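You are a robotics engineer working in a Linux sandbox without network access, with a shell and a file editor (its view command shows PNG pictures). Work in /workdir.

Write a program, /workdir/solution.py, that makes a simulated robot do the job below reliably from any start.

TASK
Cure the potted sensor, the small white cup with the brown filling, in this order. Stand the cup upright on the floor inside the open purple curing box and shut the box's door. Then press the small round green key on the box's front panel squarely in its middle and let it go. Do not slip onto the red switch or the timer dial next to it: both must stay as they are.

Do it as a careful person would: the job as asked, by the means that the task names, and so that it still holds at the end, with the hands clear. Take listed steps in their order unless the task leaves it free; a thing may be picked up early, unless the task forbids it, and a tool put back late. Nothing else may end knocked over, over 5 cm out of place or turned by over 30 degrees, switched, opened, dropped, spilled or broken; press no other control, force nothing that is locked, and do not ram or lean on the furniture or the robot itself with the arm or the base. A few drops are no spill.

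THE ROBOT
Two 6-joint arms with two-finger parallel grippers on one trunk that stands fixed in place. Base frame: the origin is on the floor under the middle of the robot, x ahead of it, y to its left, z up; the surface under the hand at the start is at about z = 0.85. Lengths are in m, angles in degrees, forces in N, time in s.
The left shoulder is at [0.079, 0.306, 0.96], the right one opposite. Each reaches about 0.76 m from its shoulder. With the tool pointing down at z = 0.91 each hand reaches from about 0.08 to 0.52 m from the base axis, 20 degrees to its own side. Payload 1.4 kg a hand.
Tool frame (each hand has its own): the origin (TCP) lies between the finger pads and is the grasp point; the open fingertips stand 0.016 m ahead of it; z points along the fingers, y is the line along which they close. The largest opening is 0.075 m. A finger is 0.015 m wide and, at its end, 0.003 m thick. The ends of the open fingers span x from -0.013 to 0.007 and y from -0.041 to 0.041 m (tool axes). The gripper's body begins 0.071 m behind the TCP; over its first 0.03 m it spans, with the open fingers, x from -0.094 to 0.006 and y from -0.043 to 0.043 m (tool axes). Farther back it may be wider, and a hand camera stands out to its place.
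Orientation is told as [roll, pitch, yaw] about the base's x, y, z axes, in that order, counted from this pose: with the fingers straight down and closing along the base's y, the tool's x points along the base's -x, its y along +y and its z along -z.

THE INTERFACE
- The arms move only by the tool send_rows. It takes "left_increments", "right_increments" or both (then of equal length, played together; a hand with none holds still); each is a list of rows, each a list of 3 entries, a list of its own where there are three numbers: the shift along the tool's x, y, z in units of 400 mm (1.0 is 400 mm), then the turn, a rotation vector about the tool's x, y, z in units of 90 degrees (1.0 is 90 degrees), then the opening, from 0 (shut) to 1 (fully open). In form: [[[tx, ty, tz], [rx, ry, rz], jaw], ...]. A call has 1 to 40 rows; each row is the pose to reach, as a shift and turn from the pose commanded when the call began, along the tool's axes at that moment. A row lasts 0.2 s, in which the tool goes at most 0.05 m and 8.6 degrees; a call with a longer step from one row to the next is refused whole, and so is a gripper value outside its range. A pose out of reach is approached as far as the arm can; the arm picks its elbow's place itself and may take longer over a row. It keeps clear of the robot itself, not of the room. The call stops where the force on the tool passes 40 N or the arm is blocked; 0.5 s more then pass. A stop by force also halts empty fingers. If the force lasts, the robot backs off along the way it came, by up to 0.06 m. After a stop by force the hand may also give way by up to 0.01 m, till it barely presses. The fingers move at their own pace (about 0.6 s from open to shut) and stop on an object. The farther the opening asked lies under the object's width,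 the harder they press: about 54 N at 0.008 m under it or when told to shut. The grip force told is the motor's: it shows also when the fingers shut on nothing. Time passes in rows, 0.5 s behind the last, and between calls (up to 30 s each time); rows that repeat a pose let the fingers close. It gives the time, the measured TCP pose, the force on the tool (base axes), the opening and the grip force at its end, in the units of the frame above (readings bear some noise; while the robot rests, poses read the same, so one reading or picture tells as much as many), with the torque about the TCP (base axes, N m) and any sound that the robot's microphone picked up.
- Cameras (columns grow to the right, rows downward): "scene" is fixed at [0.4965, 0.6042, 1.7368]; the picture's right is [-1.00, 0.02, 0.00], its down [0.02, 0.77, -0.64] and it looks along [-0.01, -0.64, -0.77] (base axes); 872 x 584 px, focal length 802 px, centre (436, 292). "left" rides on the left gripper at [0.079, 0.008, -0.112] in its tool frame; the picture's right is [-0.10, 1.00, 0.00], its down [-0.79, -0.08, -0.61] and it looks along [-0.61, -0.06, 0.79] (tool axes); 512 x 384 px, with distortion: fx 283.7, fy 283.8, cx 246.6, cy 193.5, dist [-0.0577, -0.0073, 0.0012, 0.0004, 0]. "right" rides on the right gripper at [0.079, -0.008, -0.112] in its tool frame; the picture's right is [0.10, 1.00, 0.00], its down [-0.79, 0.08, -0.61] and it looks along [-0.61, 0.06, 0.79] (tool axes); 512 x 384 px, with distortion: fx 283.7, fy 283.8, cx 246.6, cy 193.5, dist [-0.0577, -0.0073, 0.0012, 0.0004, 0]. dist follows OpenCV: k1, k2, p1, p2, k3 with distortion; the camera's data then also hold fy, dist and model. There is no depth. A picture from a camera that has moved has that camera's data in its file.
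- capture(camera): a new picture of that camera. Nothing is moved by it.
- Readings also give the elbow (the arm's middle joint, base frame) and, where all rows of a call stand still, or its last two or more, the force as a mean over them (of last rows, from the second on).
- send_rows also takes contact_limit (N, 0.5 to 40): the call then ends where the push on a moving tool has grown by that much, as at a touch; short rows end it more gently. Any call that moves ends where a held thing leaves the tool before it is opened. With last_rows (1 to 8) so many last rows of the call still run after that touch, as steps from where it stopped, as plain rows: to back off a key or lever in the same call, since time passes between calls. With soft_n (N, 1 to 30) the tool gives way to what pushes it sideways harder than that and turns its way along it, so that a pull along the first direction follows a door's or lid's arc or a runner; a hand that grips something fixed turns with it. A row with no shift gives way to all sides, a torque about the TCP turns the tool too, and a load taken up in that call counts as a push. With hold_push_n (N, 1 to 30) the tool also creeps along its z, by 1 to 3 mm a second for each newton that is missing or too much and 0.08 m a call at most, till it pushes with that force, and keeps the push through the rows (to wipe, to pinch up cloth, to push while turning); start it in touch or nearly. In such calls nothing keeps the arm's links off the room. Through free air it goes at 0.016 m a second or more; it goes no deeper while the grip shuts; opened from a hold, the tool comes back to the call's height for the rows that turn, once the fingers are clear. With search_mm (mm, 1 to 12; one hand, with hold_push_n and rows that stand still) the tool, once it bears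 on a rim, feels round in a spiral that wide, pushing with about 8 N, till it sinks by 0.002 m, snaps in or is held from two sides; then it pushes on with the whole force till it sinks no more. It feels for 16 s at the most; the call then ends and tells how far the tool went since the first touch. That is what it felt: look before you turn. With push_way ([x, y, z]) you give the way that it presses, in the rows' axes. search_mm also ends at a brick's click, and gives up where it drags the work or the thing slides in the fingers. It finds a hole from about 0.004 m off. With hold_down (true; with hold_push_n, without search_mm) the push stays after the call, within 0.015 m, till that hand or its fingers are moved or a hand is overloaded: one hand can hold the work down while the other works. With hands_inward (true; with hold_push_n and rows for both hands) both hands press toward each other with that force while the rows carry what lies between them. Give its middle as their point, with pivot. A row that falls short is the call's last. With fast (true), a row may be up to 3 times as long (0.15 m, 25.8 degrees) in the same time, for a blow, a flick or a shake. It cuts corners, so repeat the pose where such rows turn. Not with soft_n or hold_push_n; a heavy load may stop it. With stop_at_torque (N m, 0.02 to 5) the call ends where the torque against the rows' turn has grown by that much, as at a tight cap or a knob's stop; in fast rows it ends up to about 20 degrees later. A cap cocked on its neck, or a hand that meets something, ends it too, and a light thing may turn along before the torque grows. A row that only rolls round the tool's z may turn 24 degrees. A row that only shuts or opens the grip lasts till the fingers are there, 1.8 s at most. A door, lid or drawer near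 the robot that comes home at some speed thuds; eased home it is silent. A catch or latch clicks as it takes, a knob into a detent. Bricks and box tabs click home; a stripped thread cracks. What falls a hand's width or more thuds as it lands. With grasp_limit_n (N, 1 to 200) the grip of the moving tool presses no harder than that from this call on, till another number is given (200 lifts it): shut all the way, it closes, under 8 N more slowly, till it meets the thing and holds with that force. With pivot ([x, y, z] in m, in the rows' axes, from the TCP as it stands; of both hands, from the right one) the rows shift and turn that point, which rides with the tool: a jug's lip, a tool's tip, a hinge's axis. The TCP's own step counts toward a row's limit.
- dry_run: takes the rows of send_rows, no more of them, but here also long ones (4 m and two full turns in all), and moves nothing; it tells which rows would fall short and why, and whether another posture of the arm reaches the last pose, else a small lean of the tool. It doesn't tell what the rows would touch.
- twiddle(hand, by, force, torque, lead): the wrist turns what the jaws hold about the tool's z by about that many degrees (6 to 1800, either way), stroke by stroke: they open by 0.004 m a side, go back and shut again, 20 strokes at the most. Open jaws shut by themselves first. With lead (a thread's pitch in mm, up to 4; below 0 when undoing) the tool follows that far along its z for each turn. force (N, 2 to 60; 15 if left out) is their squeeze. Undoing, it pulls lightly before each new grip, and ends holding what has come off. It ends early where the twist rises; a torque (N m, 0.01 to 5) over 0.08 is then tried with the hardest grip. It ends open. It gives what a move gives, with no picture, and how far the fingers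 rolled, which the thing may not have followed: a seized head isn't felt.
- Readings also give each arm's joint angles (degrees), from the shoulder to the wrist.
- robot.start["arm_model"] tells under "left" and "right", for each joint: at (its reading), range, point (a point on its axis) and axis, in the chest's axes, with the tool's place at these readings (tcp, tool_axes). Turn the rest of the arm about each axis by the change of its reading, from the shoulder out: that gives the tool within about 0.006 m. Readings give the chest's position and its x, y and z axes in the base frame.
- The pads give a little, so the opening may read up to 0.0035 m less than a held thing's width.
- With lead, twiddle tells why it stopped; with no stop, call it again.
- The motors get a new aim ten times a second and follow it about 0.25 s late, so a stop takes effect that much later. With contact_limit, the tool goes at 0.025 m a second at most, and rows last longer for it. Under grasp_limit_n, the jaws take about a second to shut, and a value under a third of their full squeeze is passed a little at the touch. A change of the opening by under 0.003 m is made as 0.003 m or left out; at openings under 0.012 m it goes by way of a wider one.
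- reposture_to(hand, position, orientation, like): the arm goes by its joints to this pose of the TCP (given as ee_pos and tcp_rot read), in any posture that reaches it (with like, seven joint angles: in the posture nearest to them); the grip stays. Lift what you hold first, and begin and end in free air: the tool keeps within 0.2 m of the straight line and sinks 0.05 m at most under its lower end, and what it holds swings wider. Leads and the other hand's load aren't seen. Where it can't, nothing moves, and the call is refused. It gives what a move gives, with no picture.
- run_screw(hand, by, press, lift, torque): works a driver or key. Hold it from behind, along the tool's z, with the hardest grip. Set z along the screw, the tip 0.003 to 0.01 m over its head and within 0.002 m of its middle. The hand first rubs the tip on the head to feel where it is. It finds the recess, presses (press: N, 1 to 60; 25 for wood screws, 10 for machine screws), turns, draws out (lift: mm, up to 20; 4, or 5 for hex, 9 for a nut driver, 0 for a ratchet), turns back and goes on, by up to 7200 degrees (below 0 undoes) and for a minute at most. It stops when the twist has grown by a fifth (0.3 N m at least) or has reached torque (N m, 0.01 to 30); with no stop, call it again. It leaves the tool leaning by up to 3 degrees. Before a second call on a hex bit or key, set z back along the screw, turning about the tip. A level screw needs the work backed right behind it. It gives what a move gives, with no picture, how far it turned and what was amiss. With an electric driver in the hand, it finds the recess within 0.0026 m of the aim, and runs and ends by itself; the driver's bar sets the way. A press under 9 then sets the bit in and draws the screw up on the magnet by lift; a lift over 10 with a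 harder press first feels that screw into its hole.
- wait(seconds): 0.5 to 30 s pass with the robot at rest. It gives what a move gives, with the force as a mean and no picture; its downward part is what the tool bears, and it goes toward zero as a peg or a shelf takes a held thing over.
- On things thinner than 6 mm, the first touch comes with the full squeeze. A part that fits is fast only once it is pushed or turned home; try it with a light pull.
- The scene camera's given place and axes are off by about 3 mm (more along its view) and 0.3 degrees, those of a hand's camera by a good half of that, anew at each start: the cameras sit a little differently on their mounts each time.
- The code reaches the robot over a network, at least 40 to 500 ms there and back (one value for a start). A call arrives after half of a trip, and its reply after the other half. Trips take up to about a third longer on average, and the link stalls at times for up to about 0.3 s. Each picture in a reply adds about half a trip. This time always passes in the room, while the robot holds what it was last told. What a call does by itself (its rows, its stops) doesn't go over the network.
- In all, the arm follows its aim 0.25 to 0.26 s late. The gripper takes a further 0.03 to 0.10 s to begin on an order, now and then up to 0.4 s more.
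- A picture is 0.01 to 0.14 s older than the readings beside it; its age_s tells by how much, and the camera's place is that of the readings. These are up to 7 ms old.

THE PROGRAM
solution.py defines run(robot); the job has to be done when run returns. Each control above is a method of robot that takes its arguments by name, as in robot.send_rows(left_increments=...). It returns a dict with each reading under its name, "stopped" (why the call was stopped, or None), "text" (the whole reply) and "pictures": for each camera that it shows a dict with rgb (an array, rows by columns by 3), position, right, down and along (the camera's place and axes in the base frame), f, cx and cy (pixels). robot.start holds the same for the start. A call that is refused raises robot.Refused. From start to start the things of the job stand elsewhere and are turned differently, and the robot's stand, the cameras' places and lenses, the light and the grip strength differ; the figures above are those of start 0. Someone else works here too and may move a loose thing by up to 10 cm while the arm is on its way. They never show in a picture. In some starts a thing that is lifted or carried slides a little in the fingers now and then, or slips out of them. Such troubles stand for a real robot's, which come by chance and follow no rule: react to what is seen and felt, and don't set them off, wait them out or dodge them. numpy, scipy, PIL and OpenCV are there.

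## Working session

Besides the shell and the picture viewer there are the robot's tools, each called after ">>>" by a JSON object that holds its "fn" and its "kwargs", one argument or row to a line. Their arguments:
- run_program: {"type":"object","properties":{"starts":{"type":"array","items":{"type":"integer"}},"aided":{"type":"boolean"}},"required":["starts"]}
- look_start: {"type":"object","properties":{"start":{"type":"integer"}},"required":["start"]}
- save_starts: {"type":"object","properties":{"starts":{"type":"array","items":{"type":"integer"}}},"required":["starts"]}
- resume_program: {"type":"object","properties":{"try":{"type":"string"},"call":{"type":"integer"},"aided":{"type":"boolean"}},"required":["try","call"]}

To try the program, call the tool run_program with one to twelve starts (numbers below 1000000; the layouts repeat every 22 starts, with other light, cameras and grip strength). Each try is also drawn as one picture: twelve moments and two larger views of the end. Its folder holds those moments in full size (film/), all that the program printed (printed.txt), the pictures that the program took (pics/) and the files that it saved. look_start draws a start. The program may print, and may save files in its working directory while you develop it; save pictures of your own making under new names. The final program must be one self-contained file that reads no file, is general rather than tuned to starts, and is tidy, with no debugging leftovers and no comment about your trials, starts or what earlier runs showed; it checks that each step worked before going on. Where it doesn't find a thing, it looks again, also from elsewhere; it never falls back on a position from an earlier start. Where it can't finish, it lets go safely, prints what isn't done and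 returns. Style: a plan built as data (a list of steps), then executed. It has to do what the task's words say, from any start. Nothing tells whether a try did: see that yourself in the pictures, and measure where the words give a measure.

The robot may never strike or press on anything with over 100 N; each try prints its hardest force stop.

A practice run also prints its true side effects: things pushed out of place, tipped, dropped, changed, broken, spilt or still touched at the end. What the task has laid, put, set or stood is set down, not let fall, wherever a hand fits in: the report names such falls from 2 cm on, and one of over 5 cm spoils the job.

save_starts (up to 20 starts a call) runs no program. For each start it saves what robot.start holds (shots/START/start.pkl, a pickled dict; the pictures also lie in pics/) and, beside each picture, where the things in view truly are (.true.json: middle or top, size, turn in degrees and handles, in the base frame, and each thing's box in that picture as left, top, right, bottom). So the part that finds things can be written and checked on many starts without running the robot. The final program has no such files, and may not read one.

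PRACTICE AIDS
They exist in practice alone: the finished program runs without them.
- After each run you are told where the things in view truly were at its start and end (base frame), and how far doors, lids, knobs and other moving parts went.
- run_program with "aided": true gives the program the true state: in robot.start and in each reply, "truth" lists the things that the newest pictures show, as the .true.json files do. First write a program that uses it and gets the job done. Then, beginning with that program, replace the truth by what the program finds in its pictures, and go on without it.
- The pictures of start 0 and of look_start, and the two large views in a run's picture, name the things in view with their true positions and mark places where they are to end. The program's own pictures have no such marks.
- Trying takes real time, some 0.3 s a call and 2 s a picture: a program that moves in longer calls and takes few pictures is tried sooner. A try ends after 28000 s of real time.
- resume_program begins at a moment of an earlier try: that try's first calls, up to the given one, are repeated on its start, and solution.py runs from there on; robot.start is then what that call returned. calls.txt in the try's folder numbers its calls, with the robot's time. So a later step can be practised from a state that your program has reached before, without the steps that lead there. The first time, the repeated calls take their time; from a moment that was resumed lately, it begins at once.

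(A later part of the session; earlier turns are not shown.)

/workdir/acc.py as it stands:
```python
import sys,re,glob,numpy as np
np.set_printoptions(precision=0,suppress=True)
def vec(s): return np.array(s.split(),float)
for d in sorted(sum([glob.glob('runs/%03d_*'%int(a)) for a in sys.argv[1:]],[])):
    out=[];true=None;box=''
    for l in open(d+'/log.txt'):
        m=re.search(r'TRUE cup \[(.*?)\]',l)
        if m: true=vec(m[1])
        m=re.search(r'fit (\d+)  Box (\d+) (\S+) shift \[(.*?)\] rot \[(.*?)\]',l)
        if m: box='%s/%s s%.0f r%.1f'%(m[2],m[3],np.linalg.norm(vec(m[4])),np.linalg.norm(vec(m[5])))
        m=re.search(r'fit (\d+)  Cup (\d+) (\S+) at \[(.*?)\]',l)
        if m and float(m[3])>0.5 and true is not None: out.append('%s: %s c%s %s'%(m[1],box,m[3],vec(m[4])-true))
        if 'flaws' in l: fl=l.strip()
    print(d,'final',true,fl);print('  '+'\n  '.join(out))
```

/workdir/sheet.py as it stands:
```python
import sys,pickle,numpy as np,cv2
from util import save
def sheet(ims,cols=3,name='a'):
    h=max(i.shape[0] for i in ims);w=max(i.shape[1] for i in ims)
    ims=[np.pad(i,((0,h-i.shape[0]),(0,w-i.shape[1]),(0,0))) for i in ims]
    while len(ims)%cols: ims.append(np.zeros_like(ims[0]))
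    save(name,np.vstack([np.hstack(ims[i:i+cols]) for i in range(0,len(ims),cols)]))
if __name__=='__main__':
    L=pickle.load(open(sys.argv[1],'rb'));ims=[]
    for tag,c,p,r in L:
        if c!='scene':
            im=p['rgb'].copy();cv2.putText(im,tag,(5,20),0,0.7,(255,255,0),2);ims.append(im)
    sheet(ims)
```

>>> {"fn": "run_program", "kwargs": {
  "starts": [0,5,15,14,1,3],
  "aided": true
}}

```text
start 0: the program ran to its end; ended at 164 s after 97 calls; force stops 0; side effects: none; picture: runs/009_start0/film.png
truly, at the start (base frame, m): potted sensor cup middle [0.587, -0.198, 0.873], turned 60.0 degrees; curing box door middle [0.504, 0.243, 0.976], turned to 90.0 degrees (shut 0.0, open 110.0); curing box start key middle [0.63, -0.077, 0.912], slid to -0.0 (shut 0.0, open 0.003); curing box power switch middle [0.628, -0.03, 0.912], turned to 7.0 degrees (shut -7.0, open 7.0); curing box timer dial middle [0.619, -0.055, 0.978], turned to 20.0 degrees (shut -70.0, open 70.0); loaded board middle [0.48, 0.37, 0.851], turned -90.0 degrees; lacquered board middle [0.47, -0.1, 0.856], turned -90.0 degrees; reflow oven drawer middle [0.621, 0.66, 0.909], slid to 0.0 (shut 0.0, open 0.23); vacuum chamber lid middle [0.718, -0.47, 0.97], turned to -0.0 degrees (shut 0.0, open 100.0); vacuum chamber pump switch middle [0.586, -0.625, 0.91], turned to -7.0 degrees (shut -7.0, open 7.0); power boards drawer middle [0.638, -0.58, 0.665], slid to 0.0 (shut 0.0, open 0.425)
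truly, at the end (base frame, m): curing box door middle [0.639, 0.122, 0.976], turned to 0.0 degrees (shut 0.0, open 110.0); curing box start key middle [0.63, -0.077, 0.912], slid to -0.0 (shut 0.0, open 0.003); curing box power switch middle [0.628, -0.03, 0.912], turned to 7.0 degrees (shut -7.0, open 7.0); curing box timer dial middle [0.619, -0.055, 0.978], turned to 20.0 degrees (shut -70.0, open 70.0); vacuum chamber pump switch middle [0.586, -0.625, 0.91], turned to -7.0 degrees (shut -7.0, open 7.0)
truly, parts that move: curing box door turns from 0 (shut) to 110 (open) degrees: 90 at the start, -0 to 90 on the way, 0 at the end; curing box start key slides from 0 (shut) to 3 (open) mm: -0 at the start, -0 to 3 on the way, -0 at the end; curing box power switch turns from -7 (shut) to 7 (open) degrees: 7 at the start, 7 to 7 on the way, 7 at the end; curing box timer dial turns from -70 (shut) to 70 (open) degrees: 20 at the start, 20 to 20 on the way, 20 at the end; reflow oven drawer slides from 0 (shut) to 230 (open) mm: 0 at the start, 0 to 0 on the way, 0 at the end; vacuum chamber lid turns from 0 (shut) to 100 (open) degrees: -0 at the start, -0 to -0 on the way, -0 at the end; vacuum chamber pump switch turns from -7 (shut) to 7 (open) degrees: -7 at the start, -7 to -7 on the way, -7 at the end; power boards drawer slides from 0 (shut) to 425 (open) mm: 0 at the start, 0 to 0 on the way, 0 at the end
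The cup is in the shut box, and the start key was pressed.

start 5: the program ran to its end; ended at 139 s after 88 calls; force stops 0; side effects: none; picture: runs/009_start5/film.png
truly, at the start (base frame, m): potted sensor cup middle [0.5, -0.3, 0.873], turned -70.0 degrees; curing box door middle [0.454, 0.193, 0.976], turned to 90.0 degrees (shut 0.0, open 110.0); curing box start key middle [0.58, -0.127, 0.912], slid to -0.0 (shut 0.0, open 0.003); curing box power switch middle [0.578, -0.08, 0.912], turned to 7.0 degrees (shut -7.0, open 7.0); curing box timer dial middle [0.569, -0.105, 0.978], turned to 20.0 degrees (shut -70.0, open 70.0); loaded board middle [0.43, 0.32, 0.851], turned -90.0 degrees; vacuum chamber pump switch middle [0.536, -0.675, 0.91], turned to -7.0 degrees (shut -7.0, open 7.0); reflow oven profile dial middle [0.507, 0.56, 1.015], turned to -70.0 degrees (shut -70.0, open 70.0); power boards drawer middle [0.588, -0.63, 0.665], slid to 0.0 (shut 0.0, open 0.425); vacuum chamber lid middle [0.668, -0.52, 0.97], turned to -0.0 degrees (shut 0.0, open 100.0); reflow oven drawer middle [0.571, 0.61, 0.909], slid to 0.0 (shut 0.0, open 0.23); vacuum chamber middle [0.661, -0.615, 0.944], turned -90.0 degrees; vacuum chamber vent valve middle [0.6, -0.75, 1.046], turned to 0.0 degrees (shut 0.0, open 90.0); lacquered board middle [0.42, -0.15, 0.856], turned -90.0 degrees; reflow oven middle [0.7, 0.61, 0.99], turned -90.0 degrees
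truly, at the end (base frame, m): curing box door middle [0.589, 0.072, 0.976], turned to 0.0 degrees (shut 0.0, open 110.0); curing box start key middle [0.58, -0.127, 0.912], slid to -0.0 (shut 0.0, open 0.003); curing box power switch middle [0.578, -0.08, 0.912], turned to 7.0 degrees (shut -7.0, open 7.0); curing box timer dial middle [0.569, -0.105, 0.978], turned to 20.0 degrees (shut -70.0, open 70.0); reflow oven start key middle [0.518, 0.48, 1.03], slid to -0.0 (shut 0.0, open 0.003); reflow oven profile dial middle [0.507, 0.56, 1.015], turned to -70.0 degrees (shut -70.0, open 70.0); loaded board middle [0.43, 0.32, 0.851], turned -90.0 degrees; lacquered board middle [0.42, -0.15, 0.856], turned -90.0 degrees; reflow oven drawer middle [0.571, 0.61, 0.909], slid to 0.0 (shut 0.0, open 0.23); vacuum chamber pump switch middle [0.536, -0.675, 0.91], turned to -7.0 degrees (shut -7.0, open 7.0)
truly, parts that move: curing box door turns from 0 (shut) to 110 (open) degrees: 90 at the start, 0 to 90 on the way, 0 at the end; curing box start key slides from 0 (shut) to 3 (open) mm: -0 at the start, -0 to 3 on the way, -0 at the end; curing box power switch turns from -7 (shut) to 7 (open) degrees: 7 at the start, 7 to 7 on the way, 7 at the end; curing box timer dial turns from -70 (shut) to 70 (open) degrees: 20 at the start, 20 to 20 on the way, 20 at the end; vacuum chamber pump switch turns from -7 (shut) to 7 (open) degrees: -7 at the start, -7 to -7 on the way, -7 at the end; reflow oven profile dial turns from -70 (shut) to 70 (open) degrees: -70 at the start, -70 to -70 on the way, -70 at the end; power boards drawer slides from 0 (shut) to 425 (open) mm: 0 at the start, 0 to 0 on the way, 0 at the end; vacuum chamber lid turns from 0 (shut) to 100 (open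) degrees: -0 at the start, -0 to -0 on the way, -0 at the end
The cup is in the shut box, and the start key was pressed.

start 15: the program ran to its end; ended at 201 s after 99 calls; force stops 0; side effects: none; picture: runs/009_start15/film.png
truly, at the start (base frame, m): potted sensor cup middle [0.517, -0.27, 0.873], turned 174.0 degrees; curing box floor top [0.76, 0.118, 0.885], turned -90.0 degrees; curing box door middle [0.504, 0.243, 0.976], turned to 90.0 degrees (shut 0.0, open 110.0); curing box start key middle [0.63, -0.077, 0.912], slid to -0.0 (shut 0.0, open 0.003); curing box power switch middle [0.628, -0.03, 0.912], turned to 7.0 degrees (shut -7.0, open 7.0); curing box timer dial middle [0.619, -0.055, 0.978], turned to 20.0 degrees (shut -70.0, open 70.0); loaded board middle [0.48, 0.37, 0.851], turned -90.0 degrees; reflow oven start key middle [0.568, 0.53, 1.03], slid to -0.0 (shut 0.0, open 0.003); vacuum chamber pump switch middle [0.586, -0.625, 0.91], turned to -7.0 degrees (shut -7.0, open 7.0); reflow oven profile dial middle [0.557, 0.61, 1.015], turned to -70.0 degrees (shut -70.0, open 70.0); reflow oven drawer middle [0.621, 0.66, 0.909], slid to 0.0 (shut 0.0, open 0.23); power boards drawer middle [0.638, -0.58, 0.665], slid to 0.0 (shut 0.0, open 0.425); vacuum chamber lid middle [0.718, -0.47, 0.97], turned to -0.0 degrees (shut 0.0, open 100.0); vacuum chamber vent valve middle [0.65, -0.7, 1.046], turned to 0.0 degrees (shut 0.0, open 90.0); vacuum chamber middle [0.711, -0.565, 0.944], turned -90.0 degrees; lacquered board middle [0.47, -0.1, 0.856], turned -90.0 degrees
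truly, at the end (base frame, m): curing box door middle [0.639, 0.122, 0.976], turned to 0.0 degrees (shut 0.0, open 110.0); curing box start key middle [0.63, -0.077, 0.912], slid to -0.0 (shut 0.0, open 0.003); curing box power switch middle [0.628, -0.03, 0.912], turned to 7.0 degrees (shut -7.0, open 7.0); curing box timer dial middle [0.619, -0.055, 0.978], turned to 20.0 degrees (shut -70.0, open 70.0); loaded board middle [0.48, 0.37, 0.851], turned -90.0 degrees; reflow oven start key middle [0.568, 0.53, 1.03], slid to -0.0 (shut 0.0, open 0.003); reflow oven profile dial middle [0.557, 0.61, 1.015], turned to -70.0 degrees (shut -70.0, open 70.0); vacuum chamber pump switch middle [0.586, -0.625, 0.91], turned to -7.0 degrees (shut -7.0, open 7.0)
truly, parts that move: curing box door turns from 0 (shut) to 110 (open) degrees: 90 at the start, 0 to 90 on the way, 0 at the end; curing box start key slides from 0 (shut) to 3 (open) mm: -0 at the start, -0 to 3 on the way, -0 at the end; curing box power switch turns from -7 (shut) to 7 (open) degrees: 7 at the start, 7 to 7 on the way, 7 at the end; curing box timer dial turns from -70 (shut) to 70 (open) degrees: 20 at the start, 20 to 20 on the way, 20 at the end; reflow oven start key slides from 0 (shut) to 3 (open) mm: -0 at the start, -0 to -0 on the way, -0 at the end; vacuum chamber pump switch turns from -7 (shut) to 7 (open) degrees: -7 at the start, -7 to -7 on the way, -7 at the end; reflow oven profile dial turns from -70 (shut) to 70 (open) degrees: -70 at the start, -70 to -70 on the way, -70 at the end; reflow oven drawer slides from 0 (shut) to 230 (open) mm: 0 at the start, 0 to 0 on the way, 0 at the end
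Trouble: the cup is not in front of the hand
The cup is in the shut box, and the start key was pressed.

start 14: the program ran to its end; ended at 156 s after 99 calls; force stops 0; side effects: none; picture: runs/009_start14/film.png
truly, at the start (base frame, m): potted sensor cup middle [0.527, -0.238, 0.873], turned -48.0 degrees; curing box door middle [0.454, 0.193, 0.976], turned to 90.0 degrees (shut 0.0, open 110.0); curing box start key middle [0.58, -0.127, 0.912], slid to -0.0 (shut 0.0, open 0.003); curing box power switch middle [0.578, -0.08, 0.912], turned to 7.0 degrees (shut -7.0, open 7.0); curing box timer dial middle [0.569, -0.105, 0.978], turned to 20.0 degrees (shut -70.0, open 70.0); loaded board middle [0.43, 0.32, 0.851], turned -90.0 degrees; lacquered board middle [0.42, -0.15, 0.856], turned -90.0 degrees; reflow oven start key middle [0.518, 0.48, 1.03], slid to -0.0 (shut 0.0, open 0.003); reflow oven profile dial middle [0.507, 0.56, 1.015], turned to -70.0 degrees (shut -70.0, open 70.0); reflow oven drawer middle [0.571, 0.61, 0.909], slid to 0.0 (shut 0.0, open 0.23); vacuum chamber lid middle [0.668, -0.52, 0.97], turned to -0.0 degrees (shut 0.0, open 100.0); vacuum chamber pump switch middle [0.536, -0.675, 0.91], turned to -7.0 degrees (shut -7.0, open 7.0); power boards drawer middle [0.588, -0.63, 0.665], slid to 0.0 (shut 0.0, open 0.425); uv curing box middle [0.721, 0.02, 0.97], turned -90.0 degrees; reflow oven middle [0.7, 0.61, 0.99], turned -90.0 degrees
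truly, at the end (base frame, m): curing box door middle [0.589, 0.072, 0.976], turned to 0.0 degrees (shut 0.0, open 110.0); curing box start key middle [0.58, -0.127, 0.912], slid to -0.0 (shut 0.0, open 0.003); curing box power switch middle [0.578, -0.08, 0.912], turned to 7.0 degrees (shut -7.0, open 7.0); curing box timer dial middle [0.569, -0.105, 0.978], turned to 20.0 degrees (shut -70.0, open 70.0); reflow oven start key middle [0.518, 0.48, 1.03], slid to -0.0 (shut 0.0, open 0.003); reflow oven profile dial middle [0.507, 0.56, 1.015], turned to -70.0 degrees (shut -70.0, open 70.0); loaded board middle [0.43, 0.32, 0.851], turned -90.0 degrees; vacuum chamber pump switch middle [0.536, -0.675, 0.91], turned to -7.0 degrees (shut -7.0, open 7.0); reflow oven drawer middle [0.571, 0.61, 0.909], slid to 0.0 (shut 0.0, open 0.23); lacquered board middle [0.42, -0.15, 0.856], turned -90.0 degrees
truly, parts that move: curing box door turns from 0 (shut) to 110 (open) degrees: 90 at the start, 0 to 90 on the way, 0 at the end; curing box start key slides from 0 (shut) to 3 (open) mm: -0 at the start, -0 to 3 on the way, -0 at the end; curing box power switch turns from -7 (shut) to 7 (open) degrees: 7 at the start, 7 to 7 on the way, 7 at the end; curing box timer dial turns from -70 (shut) to 70 (open) degrees: 20 at the start, 20 to 20 on the way, 20 at the end; reflow oven start key slides from 0 (shut) to 3 (open) mm: -0 at the start, -0 to -0 on the way, -0 at the end; reflow oven profile dial turns from -70 (shut) to 70 (open) degrees: -70 at the start, -70 to -70 on the way, -70 at the end; reflow oven drawer slides from 0 (shut) to 230 (open) mm: 0 at the start, 0 to 0 on the way, 0 at the end; vacuum chamber lid turns from 0 (shut) to 100 (open) degrees: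 -0 at the start, -0 to -0 on the way, -0 at the end
The cup is in the shut box, and the start key was pressed.

start 1: the program ran to its end; ended at 167 s after 101 calls; force stops 0; side effects: none; picture: runs/009_start1/film.png
truly, at the start (base frame, m): potted sensor cup middle [0.477, -0.394, 0.873], turned 9.0 degrees; curing box floor top [0.76, 0.018, 0.885], turned -90.0 degrees; curing box door middle [0.504, 0.143, 0.976], turned to 90.0 degrees (shut 0.0, open 110.0); curing box start key middle [0.63, -0.177, 0.912], slid to -0.0 (shut 0.0, open 0.003); curing box power switch middle [0.628, -0.13, 0.912], turned to 7.0 degrees (shut -7.0, open 7.0); curing box timer dial middle [0.619, -0.155, 0.978], turned to 20.0 degrees (shut -70.0, open 70.0); loaded board middle [0.48, 0.27, 0.851], turned -90.0 degrees; reflow oven start key middle [0.568, 0.43, 1.03], slid to -0.0 (shut 0.0, open 0.003); vacuum chamber pump switch middle [0.586, -0.725, 0.91], turned to -7.0 degrees (shut -7.0, open 7.0); reflow oven drawer middle [0.621, 0.56, 0.909], slid to 0.0 (shut 0.0, open 0.23); lacquered board middle [0.47, -0.2, 0.856], turned -90.0 degrees; power boards drawer middle [0.638, -0.68, 0.665], slid to 0.0 (shut 0.0, open 0.425); vacuum chamber lid middle [0.718, -0.57, 0.97], turned to -0.0 degrees (shut 0.0, open 100.0)
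truly, at the end (base frame, m): curing box door middle [0.639, 0.022, 0.976], turned to 0.0 degrees (shut 0.0, open 110.0); curing box start key middle [0.63, -0.177, 0.912], slid to -0.0 (shut 0.0, open 0.003); curing box power switch middle [0.628, -0.13, 0.912], turned to 7.0 degrees (shut -7.0, open 7.0); curing box timer dial middle [0.619, -0.155, 0.978], turned to 20.0 degrees (shut -70.0, open 70.0); reflow oven profile dial middle [0.557, 0.51, 1.015], turned to -70.0 degrees (shut -70.0, open 70.0); reflow oven start key middle [0.568, 0.43, 1.03], slid to -0.0 (shut 0.0, open 0.003); loaded board middle [0.48, 0.27, 0.851], turned -90.0 degrees; lacquered board middle [0.47, -0.2, 0.856], turned -90.0 degrees
truly, parts that move: curing box door turns from 0 (shut) to 110 (open) degrees: 90 at the start, -0 to 90 on the way, 0 at the end; curing box start key slides from 0 (shut) to 3 (open) mm: -0 at the start, -0 to 3 on the way, -0 at the end; curing box power switch turns from -7 (shut) to 7 (open) degrees: 7 at the start, 7 to 7 on the way, 7 at the end; curing box timer dial turns from -70 (shut) to 70 (open) degrees: 20 at the start, 20 to 20 on the way, 20 at the end; reflow oven start key slides from 0 (shut) to 3 (open) mm: -0 at the start, -0 to -0 on the way, -0 at the end; vacuum chamber pump switch turns from -7 (shut) to 7 (open) degrees: -7 at the start, -7 to -7 on the way, -7 at the end; reflow oven drawer slides from 0 (shut) to 230 (open) mm: 0 at the start, 0 to 0 on the way, 0 at the end; power boards drawer slides from 0 (shut) to 425 (open) mm: 0 at the start, 0 to 0 on the way, 0 at the end
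Trouble: the cup is not in front of the hand
The cup is in the shut box, and the start key was pressed.

start 3: the program ran to its end; ended at 90 s after 56 calls; force stops 0; side effects: none; picture: runs/009_start3/film.png
truly, at the start (base frame, m): potted sensor cup middle [0.615, -0.335, 0.873], turned 120.0 degrees; curing box floor top [0.76, 0.018, 0.885], turned -90.0 degrees; curing box door middle [0.504, 0.143, 0.976], turned to 90.0 degrees (shut 0.0, open 110.0); curing box start key middle [0.63, -0.177, 0.912], slid to -0.0 (shut 0.0, open 0.003); curing box power switch middle [0.628, -0.13, 0.912], turned to 7.0 degrees (shut -7.0, open 7.0); curing box timer dial middle [0.619, -0.155, 0.978], turned to 20.0 degrees (shut -70.0, open 70.0); loaded board middle [0.48, 0.27, 0.851], turned -90.0 degrees; lacquered board middle [0.47, -0.2, 0.856], turned -90.0 degrees; reflow oven start key middle [0.568, 0.43, 1.03], slid to -0.0 (shut 0.0, open 0.003); reflow oven profile dial middle [0.557, 0.51, 1.015], turned to -70.0 degrees (shut -70.0, open 70.0); reflow oven drawer middle [0.621, 0.56, 0.909], slid to 0.0 (shut 0.0, open 0.23); vacuum chamber lid middle [0.718, -0.57, 0.97], turned to -0.0 degrees (shut 0.0, open 100.0)
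truly, at the end (base frame, m): potted sensor cup middle [0.546, -0.019, 0.873], turned 143.0 degrees; curing box door middle [0.504, 0.143, 0.976], turned to 90.0 degrees (shut 0.0, open 110.0); curing box start key middle [0.63, -0.177, 0.912], slid to -0.0 (shut 0.0, open 0.003); curing box power switch middle [0.628, -0.13, 0.912], turned to 7.0 degrees (shut -7.0, open 7.0); curing box timer dial middle [0.619, -0.155, 0.978], turned to 20.0 degrees (shut -70.0, open 70.0); reflow oven profile dial middle [0.557, 0.51, 1.015], turned to -70.0 degrees (shut -70.0, open 70.0); reflow oven start key middle [0.568, 0.43, 1.03], slid to -0.0 (shut 0.0, open 0.003); loaded board middle [0.48, 0.27, 0.851], turned -90.0 degrees; lacquered board middle [0.47, -0.2, 0.856], turned -90.0 degrees; reflow oven drawer middle [0.621, 0.56, 0.909], slid to 0.0 (shut 0.0, open 0.23)
truly, parts that move: curing box door turns from 0 (shut) to 110 (open) degrees: 90 at the start, 90 to 90 on the way, 90 at the end; curing box start key slides from 0 (shut) to 3 (open) mm: -0 at the start, -0 to -0 on the way, -0 at the end; curing box power switch turns from -7 (shut) to 7 (open) degrees: 7 at the start, 7 to 7 on the way, 7 at the end; curing box timer dial turns from -70 (shut) to 70 (open) degrees: 20 at the start, 20 to 20 on the way, 20 at the end; reflow oven start key slides from 0 (shut) to 3 (open) mm: -0 at the start, -0 to -0 on the way, -0 at the end; reflow oven profile dial turns from -70 (shut) to 70 (open) degrees: -70 at the start, -70 to -70 on the way, -70 at the end; reflow oven drawer slides from 0 (shut) to 230 (open) mm: 0 at the start, 0 to 0 on the way, 0 at the end; vacuum chamber lid turns from 0 (shut) to 100 (open) degrees: -0 at the start, -0 to -0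 on the way, -0 at the end
Trouble: the cup is not in front of the hand
Trouble: no arm can carry the cup into the box
Trouble: no arm can carry the cup into the box
Trouble: no arm can carry the cup into the box
Trouble: no arm can carry the cup into the box
Trouble: no arm can carry the cup into the box
Trouble: no arm can carry the cup into the box
Trouble: no arm can carry the cup into the box
Trouble: no arm can carry the cup into the box
Not done: stand the cup in the box; shut the door; press the start key; take the hands away
```

```bash
cd /workdir; grep -E "fit .*(Cup|Fin)|TRUE|TROUBLE|->|flaws|^[a-z]" runs/009_start3/log.txt | cut -c1-150 | head -75; for s in 0 5 15 14 1; do echo == $s; grep -E "Fin |display|key |->|END" runs/009_start$s/log.txt | cut -c1-120; done
```

```text
survey t=0
     TRUE cup [ -17.  -485.    45.5] tilt 0 door 90.0
  fit 1  Fin 0 0.00 shift [0. 0. 0.] doubt [2. 2. 2.]
     TRUE cup [ -17.  -485.    45.5] tilt 0 door 90.0
  fit 2  Fin 12 0.14 shift [3.9 0.1 1.9] doubt [1.  0.3 1.7]
     TRUE cup [ -17.  -485.    45.5] tilt 0 door 90.0
     TRUE cup [ -17.  -485.    45.5] tilt 0 door 90.0
plan_loading t=26
   -> right [0.068, -0.17, 9.089, 27.0]
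sight_cup t=26
search_cup t=26
     TRUE cup [ -17.  -485.    45.5] tilt 0 door 90.0
  fit 5 scene Cup 95 0.90 at [ -16.1 -486.    43.3] moved [-1.6  1.5 -1.7] lean 0.0 doubt [2.7 5.2 4.5 0.3 0.3]
take_bearings t=31
     TRUE cup [ -17.  -485.    45.5] tilt 0 door 90.0
     flaws [  1.1   1.3   0.2  -3.4  -1.1   0.3 -15.4  -0.3  -2.7] tool [-163.7 -210.4  145.3]
     TRUE cup [ -17.  -485.    45.5] tilt 0 door 90.0
     flaws [  1.1   1.3   0.2  -3.4  -1.1   0.3 -15.5  -0.3  -2.8] tool [-163.7 -210.5  145.3]
     TRUE cup [ -17.  -485.    45.5] tilt 0 door 90.0
     flaws [  0.8   1.4   0.2  -3.4  -0.1   0.2 -16.7  -2.4  -2.8] tool [ -93.5 -479.4  141.4]
  fit 8  Cup 104 0.98 at [ -17.2 -486.2   45.3] moved [0.7 0.2 0.3] lean 0.4 doubt [1.2 0.3 1.1 0.8 0.7]
fetch_cup t=40
grasp t=40
     TRUE cup [ -79.  -499.    45.5] tilt 0 door 90.0
     flaws [  0.8   1.5   0.2  -3.2  -0.4   0.2 -16.8  -2.1  -2.7] tool [ -48.8 -485.3  105.8]
  fit 9  Cup 21 0.20 at [  -7.6 -490.4   35.5] moved [ 9.5 -4.2 -9.8] lean 0.4 doubt [4.3 1.1 3.6 1.6 1.7]
TROUBLE the cup is not in front of the hand
recover t=42
measure_door t=42
     TRUE cup [ -79.  -499.    45.5] tilt 0 door 90.0
sight_cup t=42
     TRUE cup [ -79.  -499.    45.5] tilt 0 door 90.0
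     flaws [  0.8   1.4   0.2  -3.5   0.    0.2 -17.   -2.4  -3. ] tool [ -94.3 -481.4  140.7]
  fit 11  Cup 90 1.00 at [ -80.4 -500.8   45.5] moved [1.9 0.1 0.5] lean 1.3 doubt [0.8 0.2 0.9 0.7 0.7]
sight_cup t=45
     TRUE cup [ -79.  -499.    45.5] tilt 0 door 90.0
     flaws [  0.9   1.6   0.1  -3.4  -0.1   0.5 -18.   -1.4  -2.8] tool [-155.2 -491.1  146.1]
  fit 12  Cup 103 0.97 at [ -82.  -500.4   45.2] moved [0.3 0.2 0.2] lean 0.4 doubt [1.2 0.3 1.1 0.7 0.7]
fetch_cup t=47
grasp t=47
     TRUE cup [ -79.  -499.    45.5] tilt 0 door 90.0
     flaws [  0.8   1.7   0.1  -3.2  -0.1   0.2 -18.6  -2.1  -2.5] tool [-114.3 -499.1  108.3]
  fit 13  Cup 98 0.92 at [ -80.5 -500.7   45.3] moved [ 1.5 -0.3  0.1] lean 0.9 doubt [0.9 0.2 0.5 0.5 0.5]
watch_cup t=58
     TRUE cup [ -80.  -500.    70.5] tilt 1 door 90.0
     flaws [  0.8   1.6   0.2  -3.   -0.5   0.1 -17.8  -1.6  -2.5] tool [ -81.1 -499.8   59.7]
  fit 14  Cup 22 0.63 at [ -79.8 -500.1   70.8] moved [ 1.9 -0.2  2.5] lean 1.9 doubt [2.8 0.8 1.5 1.4 2.5]
watch_cup t=61
     TRUE cup [ -85.  -420.    73.5] tilt 0 door 90.0
     flaws [  0.8   1.5   0.3  -3.3  -0.4   0.4 -18.6  -1.7  -3. ] tool [ -87.2 -419.8   62.3]
  fit 15  Cup 24 0.67 at [ -86.1 -420.3   73.1] moved [ 1.8 -0.2  2.2] lean 1.1 doubt [2.5 0.8 1.3 1.4 2.4]
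watch_cup t=65
     TRUE cup [ -82.  -172.    68.5] tilt 0 door 90.0
     flaws [  0.7   1.2   0.3  -3.3  -0.5   0.1 -15.3  -0.4  -3.3] tool [ -83.9 -171.8   57.7]
  fit 16  Cup 30 0.88 at [ -84.4 -172.    69.4] moved [-1.6 -0.4  0.9] lean 0.8 doubt [0.7 0.6 0.4 1.  0.9]
set_down t=65
let_go t=68
sight_cup t=72
     TRUE cup [ -86.  -169.    45.5] tilt 0 door 90.0
     flaws [  0.9   1.1   0.2  -3.4  -0.6   0.7 -13.7   2.8  -2.7] tool [-160.5 -177.3  144.4]
  fit 17  Cup 102 0.96 at [ -86.4 -168.2   44.9] moved [ 0.7  0.4 -0.1] lean 0.4 doubt [1.2 0.3 1.1 0.7 0.7]
load_cup t=74
plan_loading t=74
TROUBLE no arm can carry the cup into the box
recover t=74
measure_door t=74
     TRUE cup [ -86.  -169.    45.5] tilt 0 door 90.0
load_cup t=74
plan_loading t=74
TROUBLE no arm can carry the cup into the box
recover t=74
measure_door t=74
     TRUE cup [ -86.  -169.    45.5] tilt 0 door 90.0
load_cup t=74
plan_loading t=74
== 0
  fit 1  Fin 3 0.04 shift [-0.2  0.8 -0.2] doubt [1.9 0.9 2. ]
  fit 2  Fin 6 0.07 shift [ 0.2 -0.2  0.1] doubt [1.6 1.2 1.9]
   -> left [0.072, -0.18, -10.289, 27.0]
   -> left [0.072, -0.18, -10.289, 27.0]
press_key t=131
   key [  -6.  -326.9   62. ]
   display 0.06 0.395 
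   display 0.06 0.253 change 0.171
END clock 164 real 256 calls 97
== 5
  fit 1  Fin 7 0.08 shift [ 0.   2.3 -0.3] doubt [0.9 0.4 1.9]
  fit 2  Fin 10 0.12 shift [-0.2 -3.2 -0.5] doubt [0.9 0.4 1.7]
   -> right [0.072, -0.15, 15.572, 27.0]
   -> right [0.072, -0.15, 15.572, 27.0]
press_key t=109
   key [  -6.  -326.7   61.8]
   display 0.03 0.380 
   display 0.05 0.220 change 0.172
END clock 139 real 236 calls 88
== 15
  fit 1  Fin 3 0.04 shift [0.5 0.  0.3] doubt [1.1 2.  1.8]
  fit 2  Fin 5 0.06 shift [0.4 1.4 0.1] doubt [1.9 0.6 1.9]
   -> left [0.072, -0.18, -9.925, 27.0]
   -> left [0.072, -0.18, -9.925, 27.0]
   -> left [0.072, -0.18, -9.925, 27.0]
press_key t=167
   key [  -6. -327.   62.]
   display 0.04 0.413 
   display 0.04 0.262 change 0.160
END clock 201 real 309 calls 99
== 14
  fit 1  Fin 1 0.01 shift [0.7 0.9 0.3] doubt [1.7 1.4 1.9]
  fit 2  Fin 1 0.01 shift [ 0.5 -0.9  0.2] doubt [1.8 1.3 2. ]
   -> left [0.072, -0.18, -9.979, 27.0]
   -> left [0.072, -0.18, -9.979, 27.0]
press_key t=123
   key [  -6.  -326.9   61.9]
   display 0.06 0.386 
   display 0.05 0.219 change 0.168
END clock 156 real 250 calls 99
== 1
  fit 1  Fin 3 0.04 shift [0.3 0.7 0.1] doubt [1.8 1.  2. ]
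  fit 2  Fin 10 0.12 shift [ 0.7 -0.1  0.4] doubt [1.1 0.3 1.7]
   -> right [0.064, -0.17, 8.979, 27.0]
   -> right [0.064, -0.17, 8.979, 27.0]
press_key t=131
   key [  -6.  -326.8   61.9]
   display 0.12 0.374 
   display 0.07 0.282 change 0.155
END clock 167 real 270 calls 101
```

```bash
cd /workdir; python3 acc.py 9 | cut -c1-150
```

```text
runs/009_start0 final [  72. -179.   80.] flaws [ 0.1  0.5  0.6 -1.5  1.1 -2.4 -8.2 -8.1 -2.3] tool [ -60.  -327.3   63.9]
  8: 250/0.97 s2 r0.8 c0.98 [-2. -1. -0.]
  9: 307/0.96 s3 r0.2 c0.93 [-3. -1.  0.]
  10: 214/0.95 s2 r0.2 c0.81 [-3. -1.  1.]
  11: 179/0.97 s2 r0.2 c0.81 [-4. -0.  1.]
  12: 162/0.89 s5 r0.5 c1.00 [-1. -1.  0.]
  15: 254/0.80 s6 r0.3 c0.98 [ 1.  1. -0.]
  16: 363/0.75 s4 r0.7 c0.74 [ 0.  2. -1.]
  17: 287/0.92 s5 r0.5 c1.00 [-3.  2. -0.]
  18: 317/0.87 s2 r0.4 c1.00 [-2.  1.  0.]
  19: 0/0.00 s0 r0.0 c0.97 [-3.  1. -1.]
  20: 362/0.80 s1 r0.8 c0.73 [ 0. -1.  0.]
runs/009_start1 final [  63. -170.   80.] flaws [ 0.2 -0.1 -0.  -1.5  0.6 -0.6  0.8 -1.1 -0.2] tool [ -60.5 -327.1   63.2]
  8: 272/0.99 s3 r1.4 c0.98 [-4. -3.  1.]
  11: 261/0.98 s1 r0.6 c0.99 [-3. -3.  0.]
  12: 201/1.00 s2 r0.1 c0.98 [-3. -2.  0.]
  13: 101/1.00 s1 r0.4 c0.99 [-2. -1.  0.]
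  14: 81/1.00 s1 r0.3 c0.90 [ 6. -2. -4.]
  15: 198/0.99 s2 r0.4 c0.71 [ 6. -1. -4.]
  16: 213/0.93 s3 r0.9 c0.73 [ 0.  1. -1.]
  17: 340/0.91 s4 r0.6 c0.95 [-0.  1. -1.]
  18: 442/0.92 s3 r0.8 c0.96 [-1.  1. -1.]
  19: 249/0.74 s1 r0.2 c1.00 [-3.  0. -1.]
  20: 245/0.82 s2 r0.2 c1.00 [-2. -1. -0.]
  21: 0/0.00 s0 r0.0 c0.91 [-5. -1. -1.]
  22: 425/0.82 s6 r0.5 c0.85 [-1.  0. -0.]
runs/009_start14 final [  71. -180.   80.] flaws [ 0.8 -0.4  0.2  1.2 -1.4 -2.2 -1.1  5.3 -0.2] tool [ -61.4 -326.6   64.3]
  8: 301/0.95 s2 r1.2 c0.98 [ 0. -0. -2.]
  9: 302/0.96 s2 r0.4 c0.93 [-2. -0. -0.]
  10: 201/0.89 s2 r0.3 c0.94 [ 0. -1. -0.]
  11: 198/0.97 s2 r0.5 c0.73 [-3.  2. -0.]
  12: 178/0.94 s3 r0.7 c0.97 [-3.  0.  1.]
  15: 275/0.87 s7 r0.3 c1.00 [ 2.  2. -0.]
  16: 381/0.79 s3 r0.9 c0.96 [ 1.  3. -1.]
  17: 340/0.94 s3 r0.6 c1.00 [-3.  2.  0.]
  18: 333/0.92 s4 r0.4 c1.00 [-3.  1.  0.]
  19: 14/1.00 s0 r0.0 c0.97 [-3.  2. -0.]
  20: 337/0.80 s2 r0.7 c0.92 [ 0.  1. -1.]
runs/009_start15 final [  73. -179.   80.] flaws [-0.4 -0.7  0.1  0.8 -0.3 -1.4  4.8 -3.2  0. ] tool [ -61.9 -328.8   64.1]
  8: 298/0.94 s6 r1.0 c0.93 [-1.  2. -2.]
  9: 288/0.88 s2 r0.3 c0.96 [-2.  1. -1.]
  10: 220/0.89 s6 r0.7 c0.71 [10.  0. -6.]
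  11: 215/0.93 s4 r0.9 c0.69 [ 4.  3. -3.]
  12: 195/0.87 s4 r0.8 c0.95 [-3.  1.  0.]
  15: 246/0.77 s7 r0.6 c0.99 [-1.  3.  1.]
  16: 352/0.74 s6 r0.9 c0.67 [ 9.  2. -2.]
  18: 248/0.77 s4 r1.3 c0.96 [ 3.  3. -1.]
  19: 338/0.73 s4 r1.2 c0.85 [ 1.  4. -1.]
  20: 290/0.80 s5 r1.1 c1.00 [-4.  4.  1.]
  21: 307/0.85 s5 r0.3 c1.00 [-3.  2.  1.]
  22: 12/1.00 s2 r0.2 c0.97 [-7. -1.  0.]
  23: 360/0.78 s3 r1.2 c0.75 [-2.  1.  1.]
runs/009_start3 final [ -86. -169.   46.] flaws [  0.9   1.1   0.2  -3.4  -0.6   0.7 -13.7   2.8  -2.7] tool [-160.5 -177.3  144.4]
  8: 232/0.94 s2 r0.9 c0.98 [-0. -1. -0.]
  11: 220/0.95 s1 r0.5 c1.00 [-1. -2.  0.]
  12: 280/0.99 s3 r0.4 c0.97 [-3. -1. -0.]
  13: 213/0.96 s2 r0.3 c0.92 [-2. -2. -0.]
  14: 131/0.96 s2 r0.6 c0.63 [ 0. -0.  0.]
  15: 225/0.97 s1 r0.3 c0.67 [-1. -0. -0.]
  16: 193/0.90 s6 r0.5 c0.88 [-2.  0.  1.]
  17: 341/0.86 s6 r0.4 c0.96 [-0.  1. -1.]
runs/009_start5 final [  72. -152.   80.] flaws [ -0.5   0.3   0.7  -1.1   2.5   2.7  -7.9 -10.8  -4.1] tool [ -60.9 -327.    64. ]
  8: 296/0.98 s4 r1.4 c0.99 [-2. -1. -0.]
  9: 269/0.97 s2 r0.3 c0.94 [-2. -1. -0.]
  10: 147/0.93 s1 r0.1 c0.63 [-2. -1.  0.]
  11: 212/0.95 s2 r0.1 c0.69 [-2.  0.  0.]
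  12: 172/0.88 s7 r0.9 c1.00 [-0. -1.  0.]
  13: 329/0.91 s5 r1.0 c1.00 [ 0.  2. -2.]
  14: 326/0.90 s3 r0.9 c0.82 [-2.  1. -0.]
  15: 237/0.81 s1 r0.6 c1.00 [-2. -0. -1.]
  16: 254/0.88 s1 r0.3 c1.00 [-3. -1. -1.]
  17: 17/0.77 s1 r0.1 c0.97 [-3.  0. -2.]
  18: 334/0.86 s5 r0.8 c0.90 [ 1.  1. -2.]
```

```bash
cd /workdir; cat > ov.py <<'E'
import sys,glob,cv2
from sheet import sheet
# usage: ov.py RUN START:n,n,... [START:n,...]
ims=[]
for a in sys.argv[2:]:
    st,_,ns=a.partition(':');d='runs/%03d_start%s'%(int(sys.argv[1]),st)
    fs=sorted(glob.glob(d+'/o*.jpg'))
    if ns: fs=[f for f in fs if int(f[-7:-4]) in map(int,ns.split(','))]
    ims+=[cv2.imread(f)[:,:,::-1] for f in fs]
if len(ims)>6: ims=[cv2.resize(i,None,fx=.75,fy=.75,interpolation=cv2.INTER_AREA) for i in ims]
sheet(ims,4 if len(ims)>6 else min(3,len(ims)),'a')
E
python3 ov.py 9 15:1,2,10,16,23 0:16
```

```text
(no output)
```

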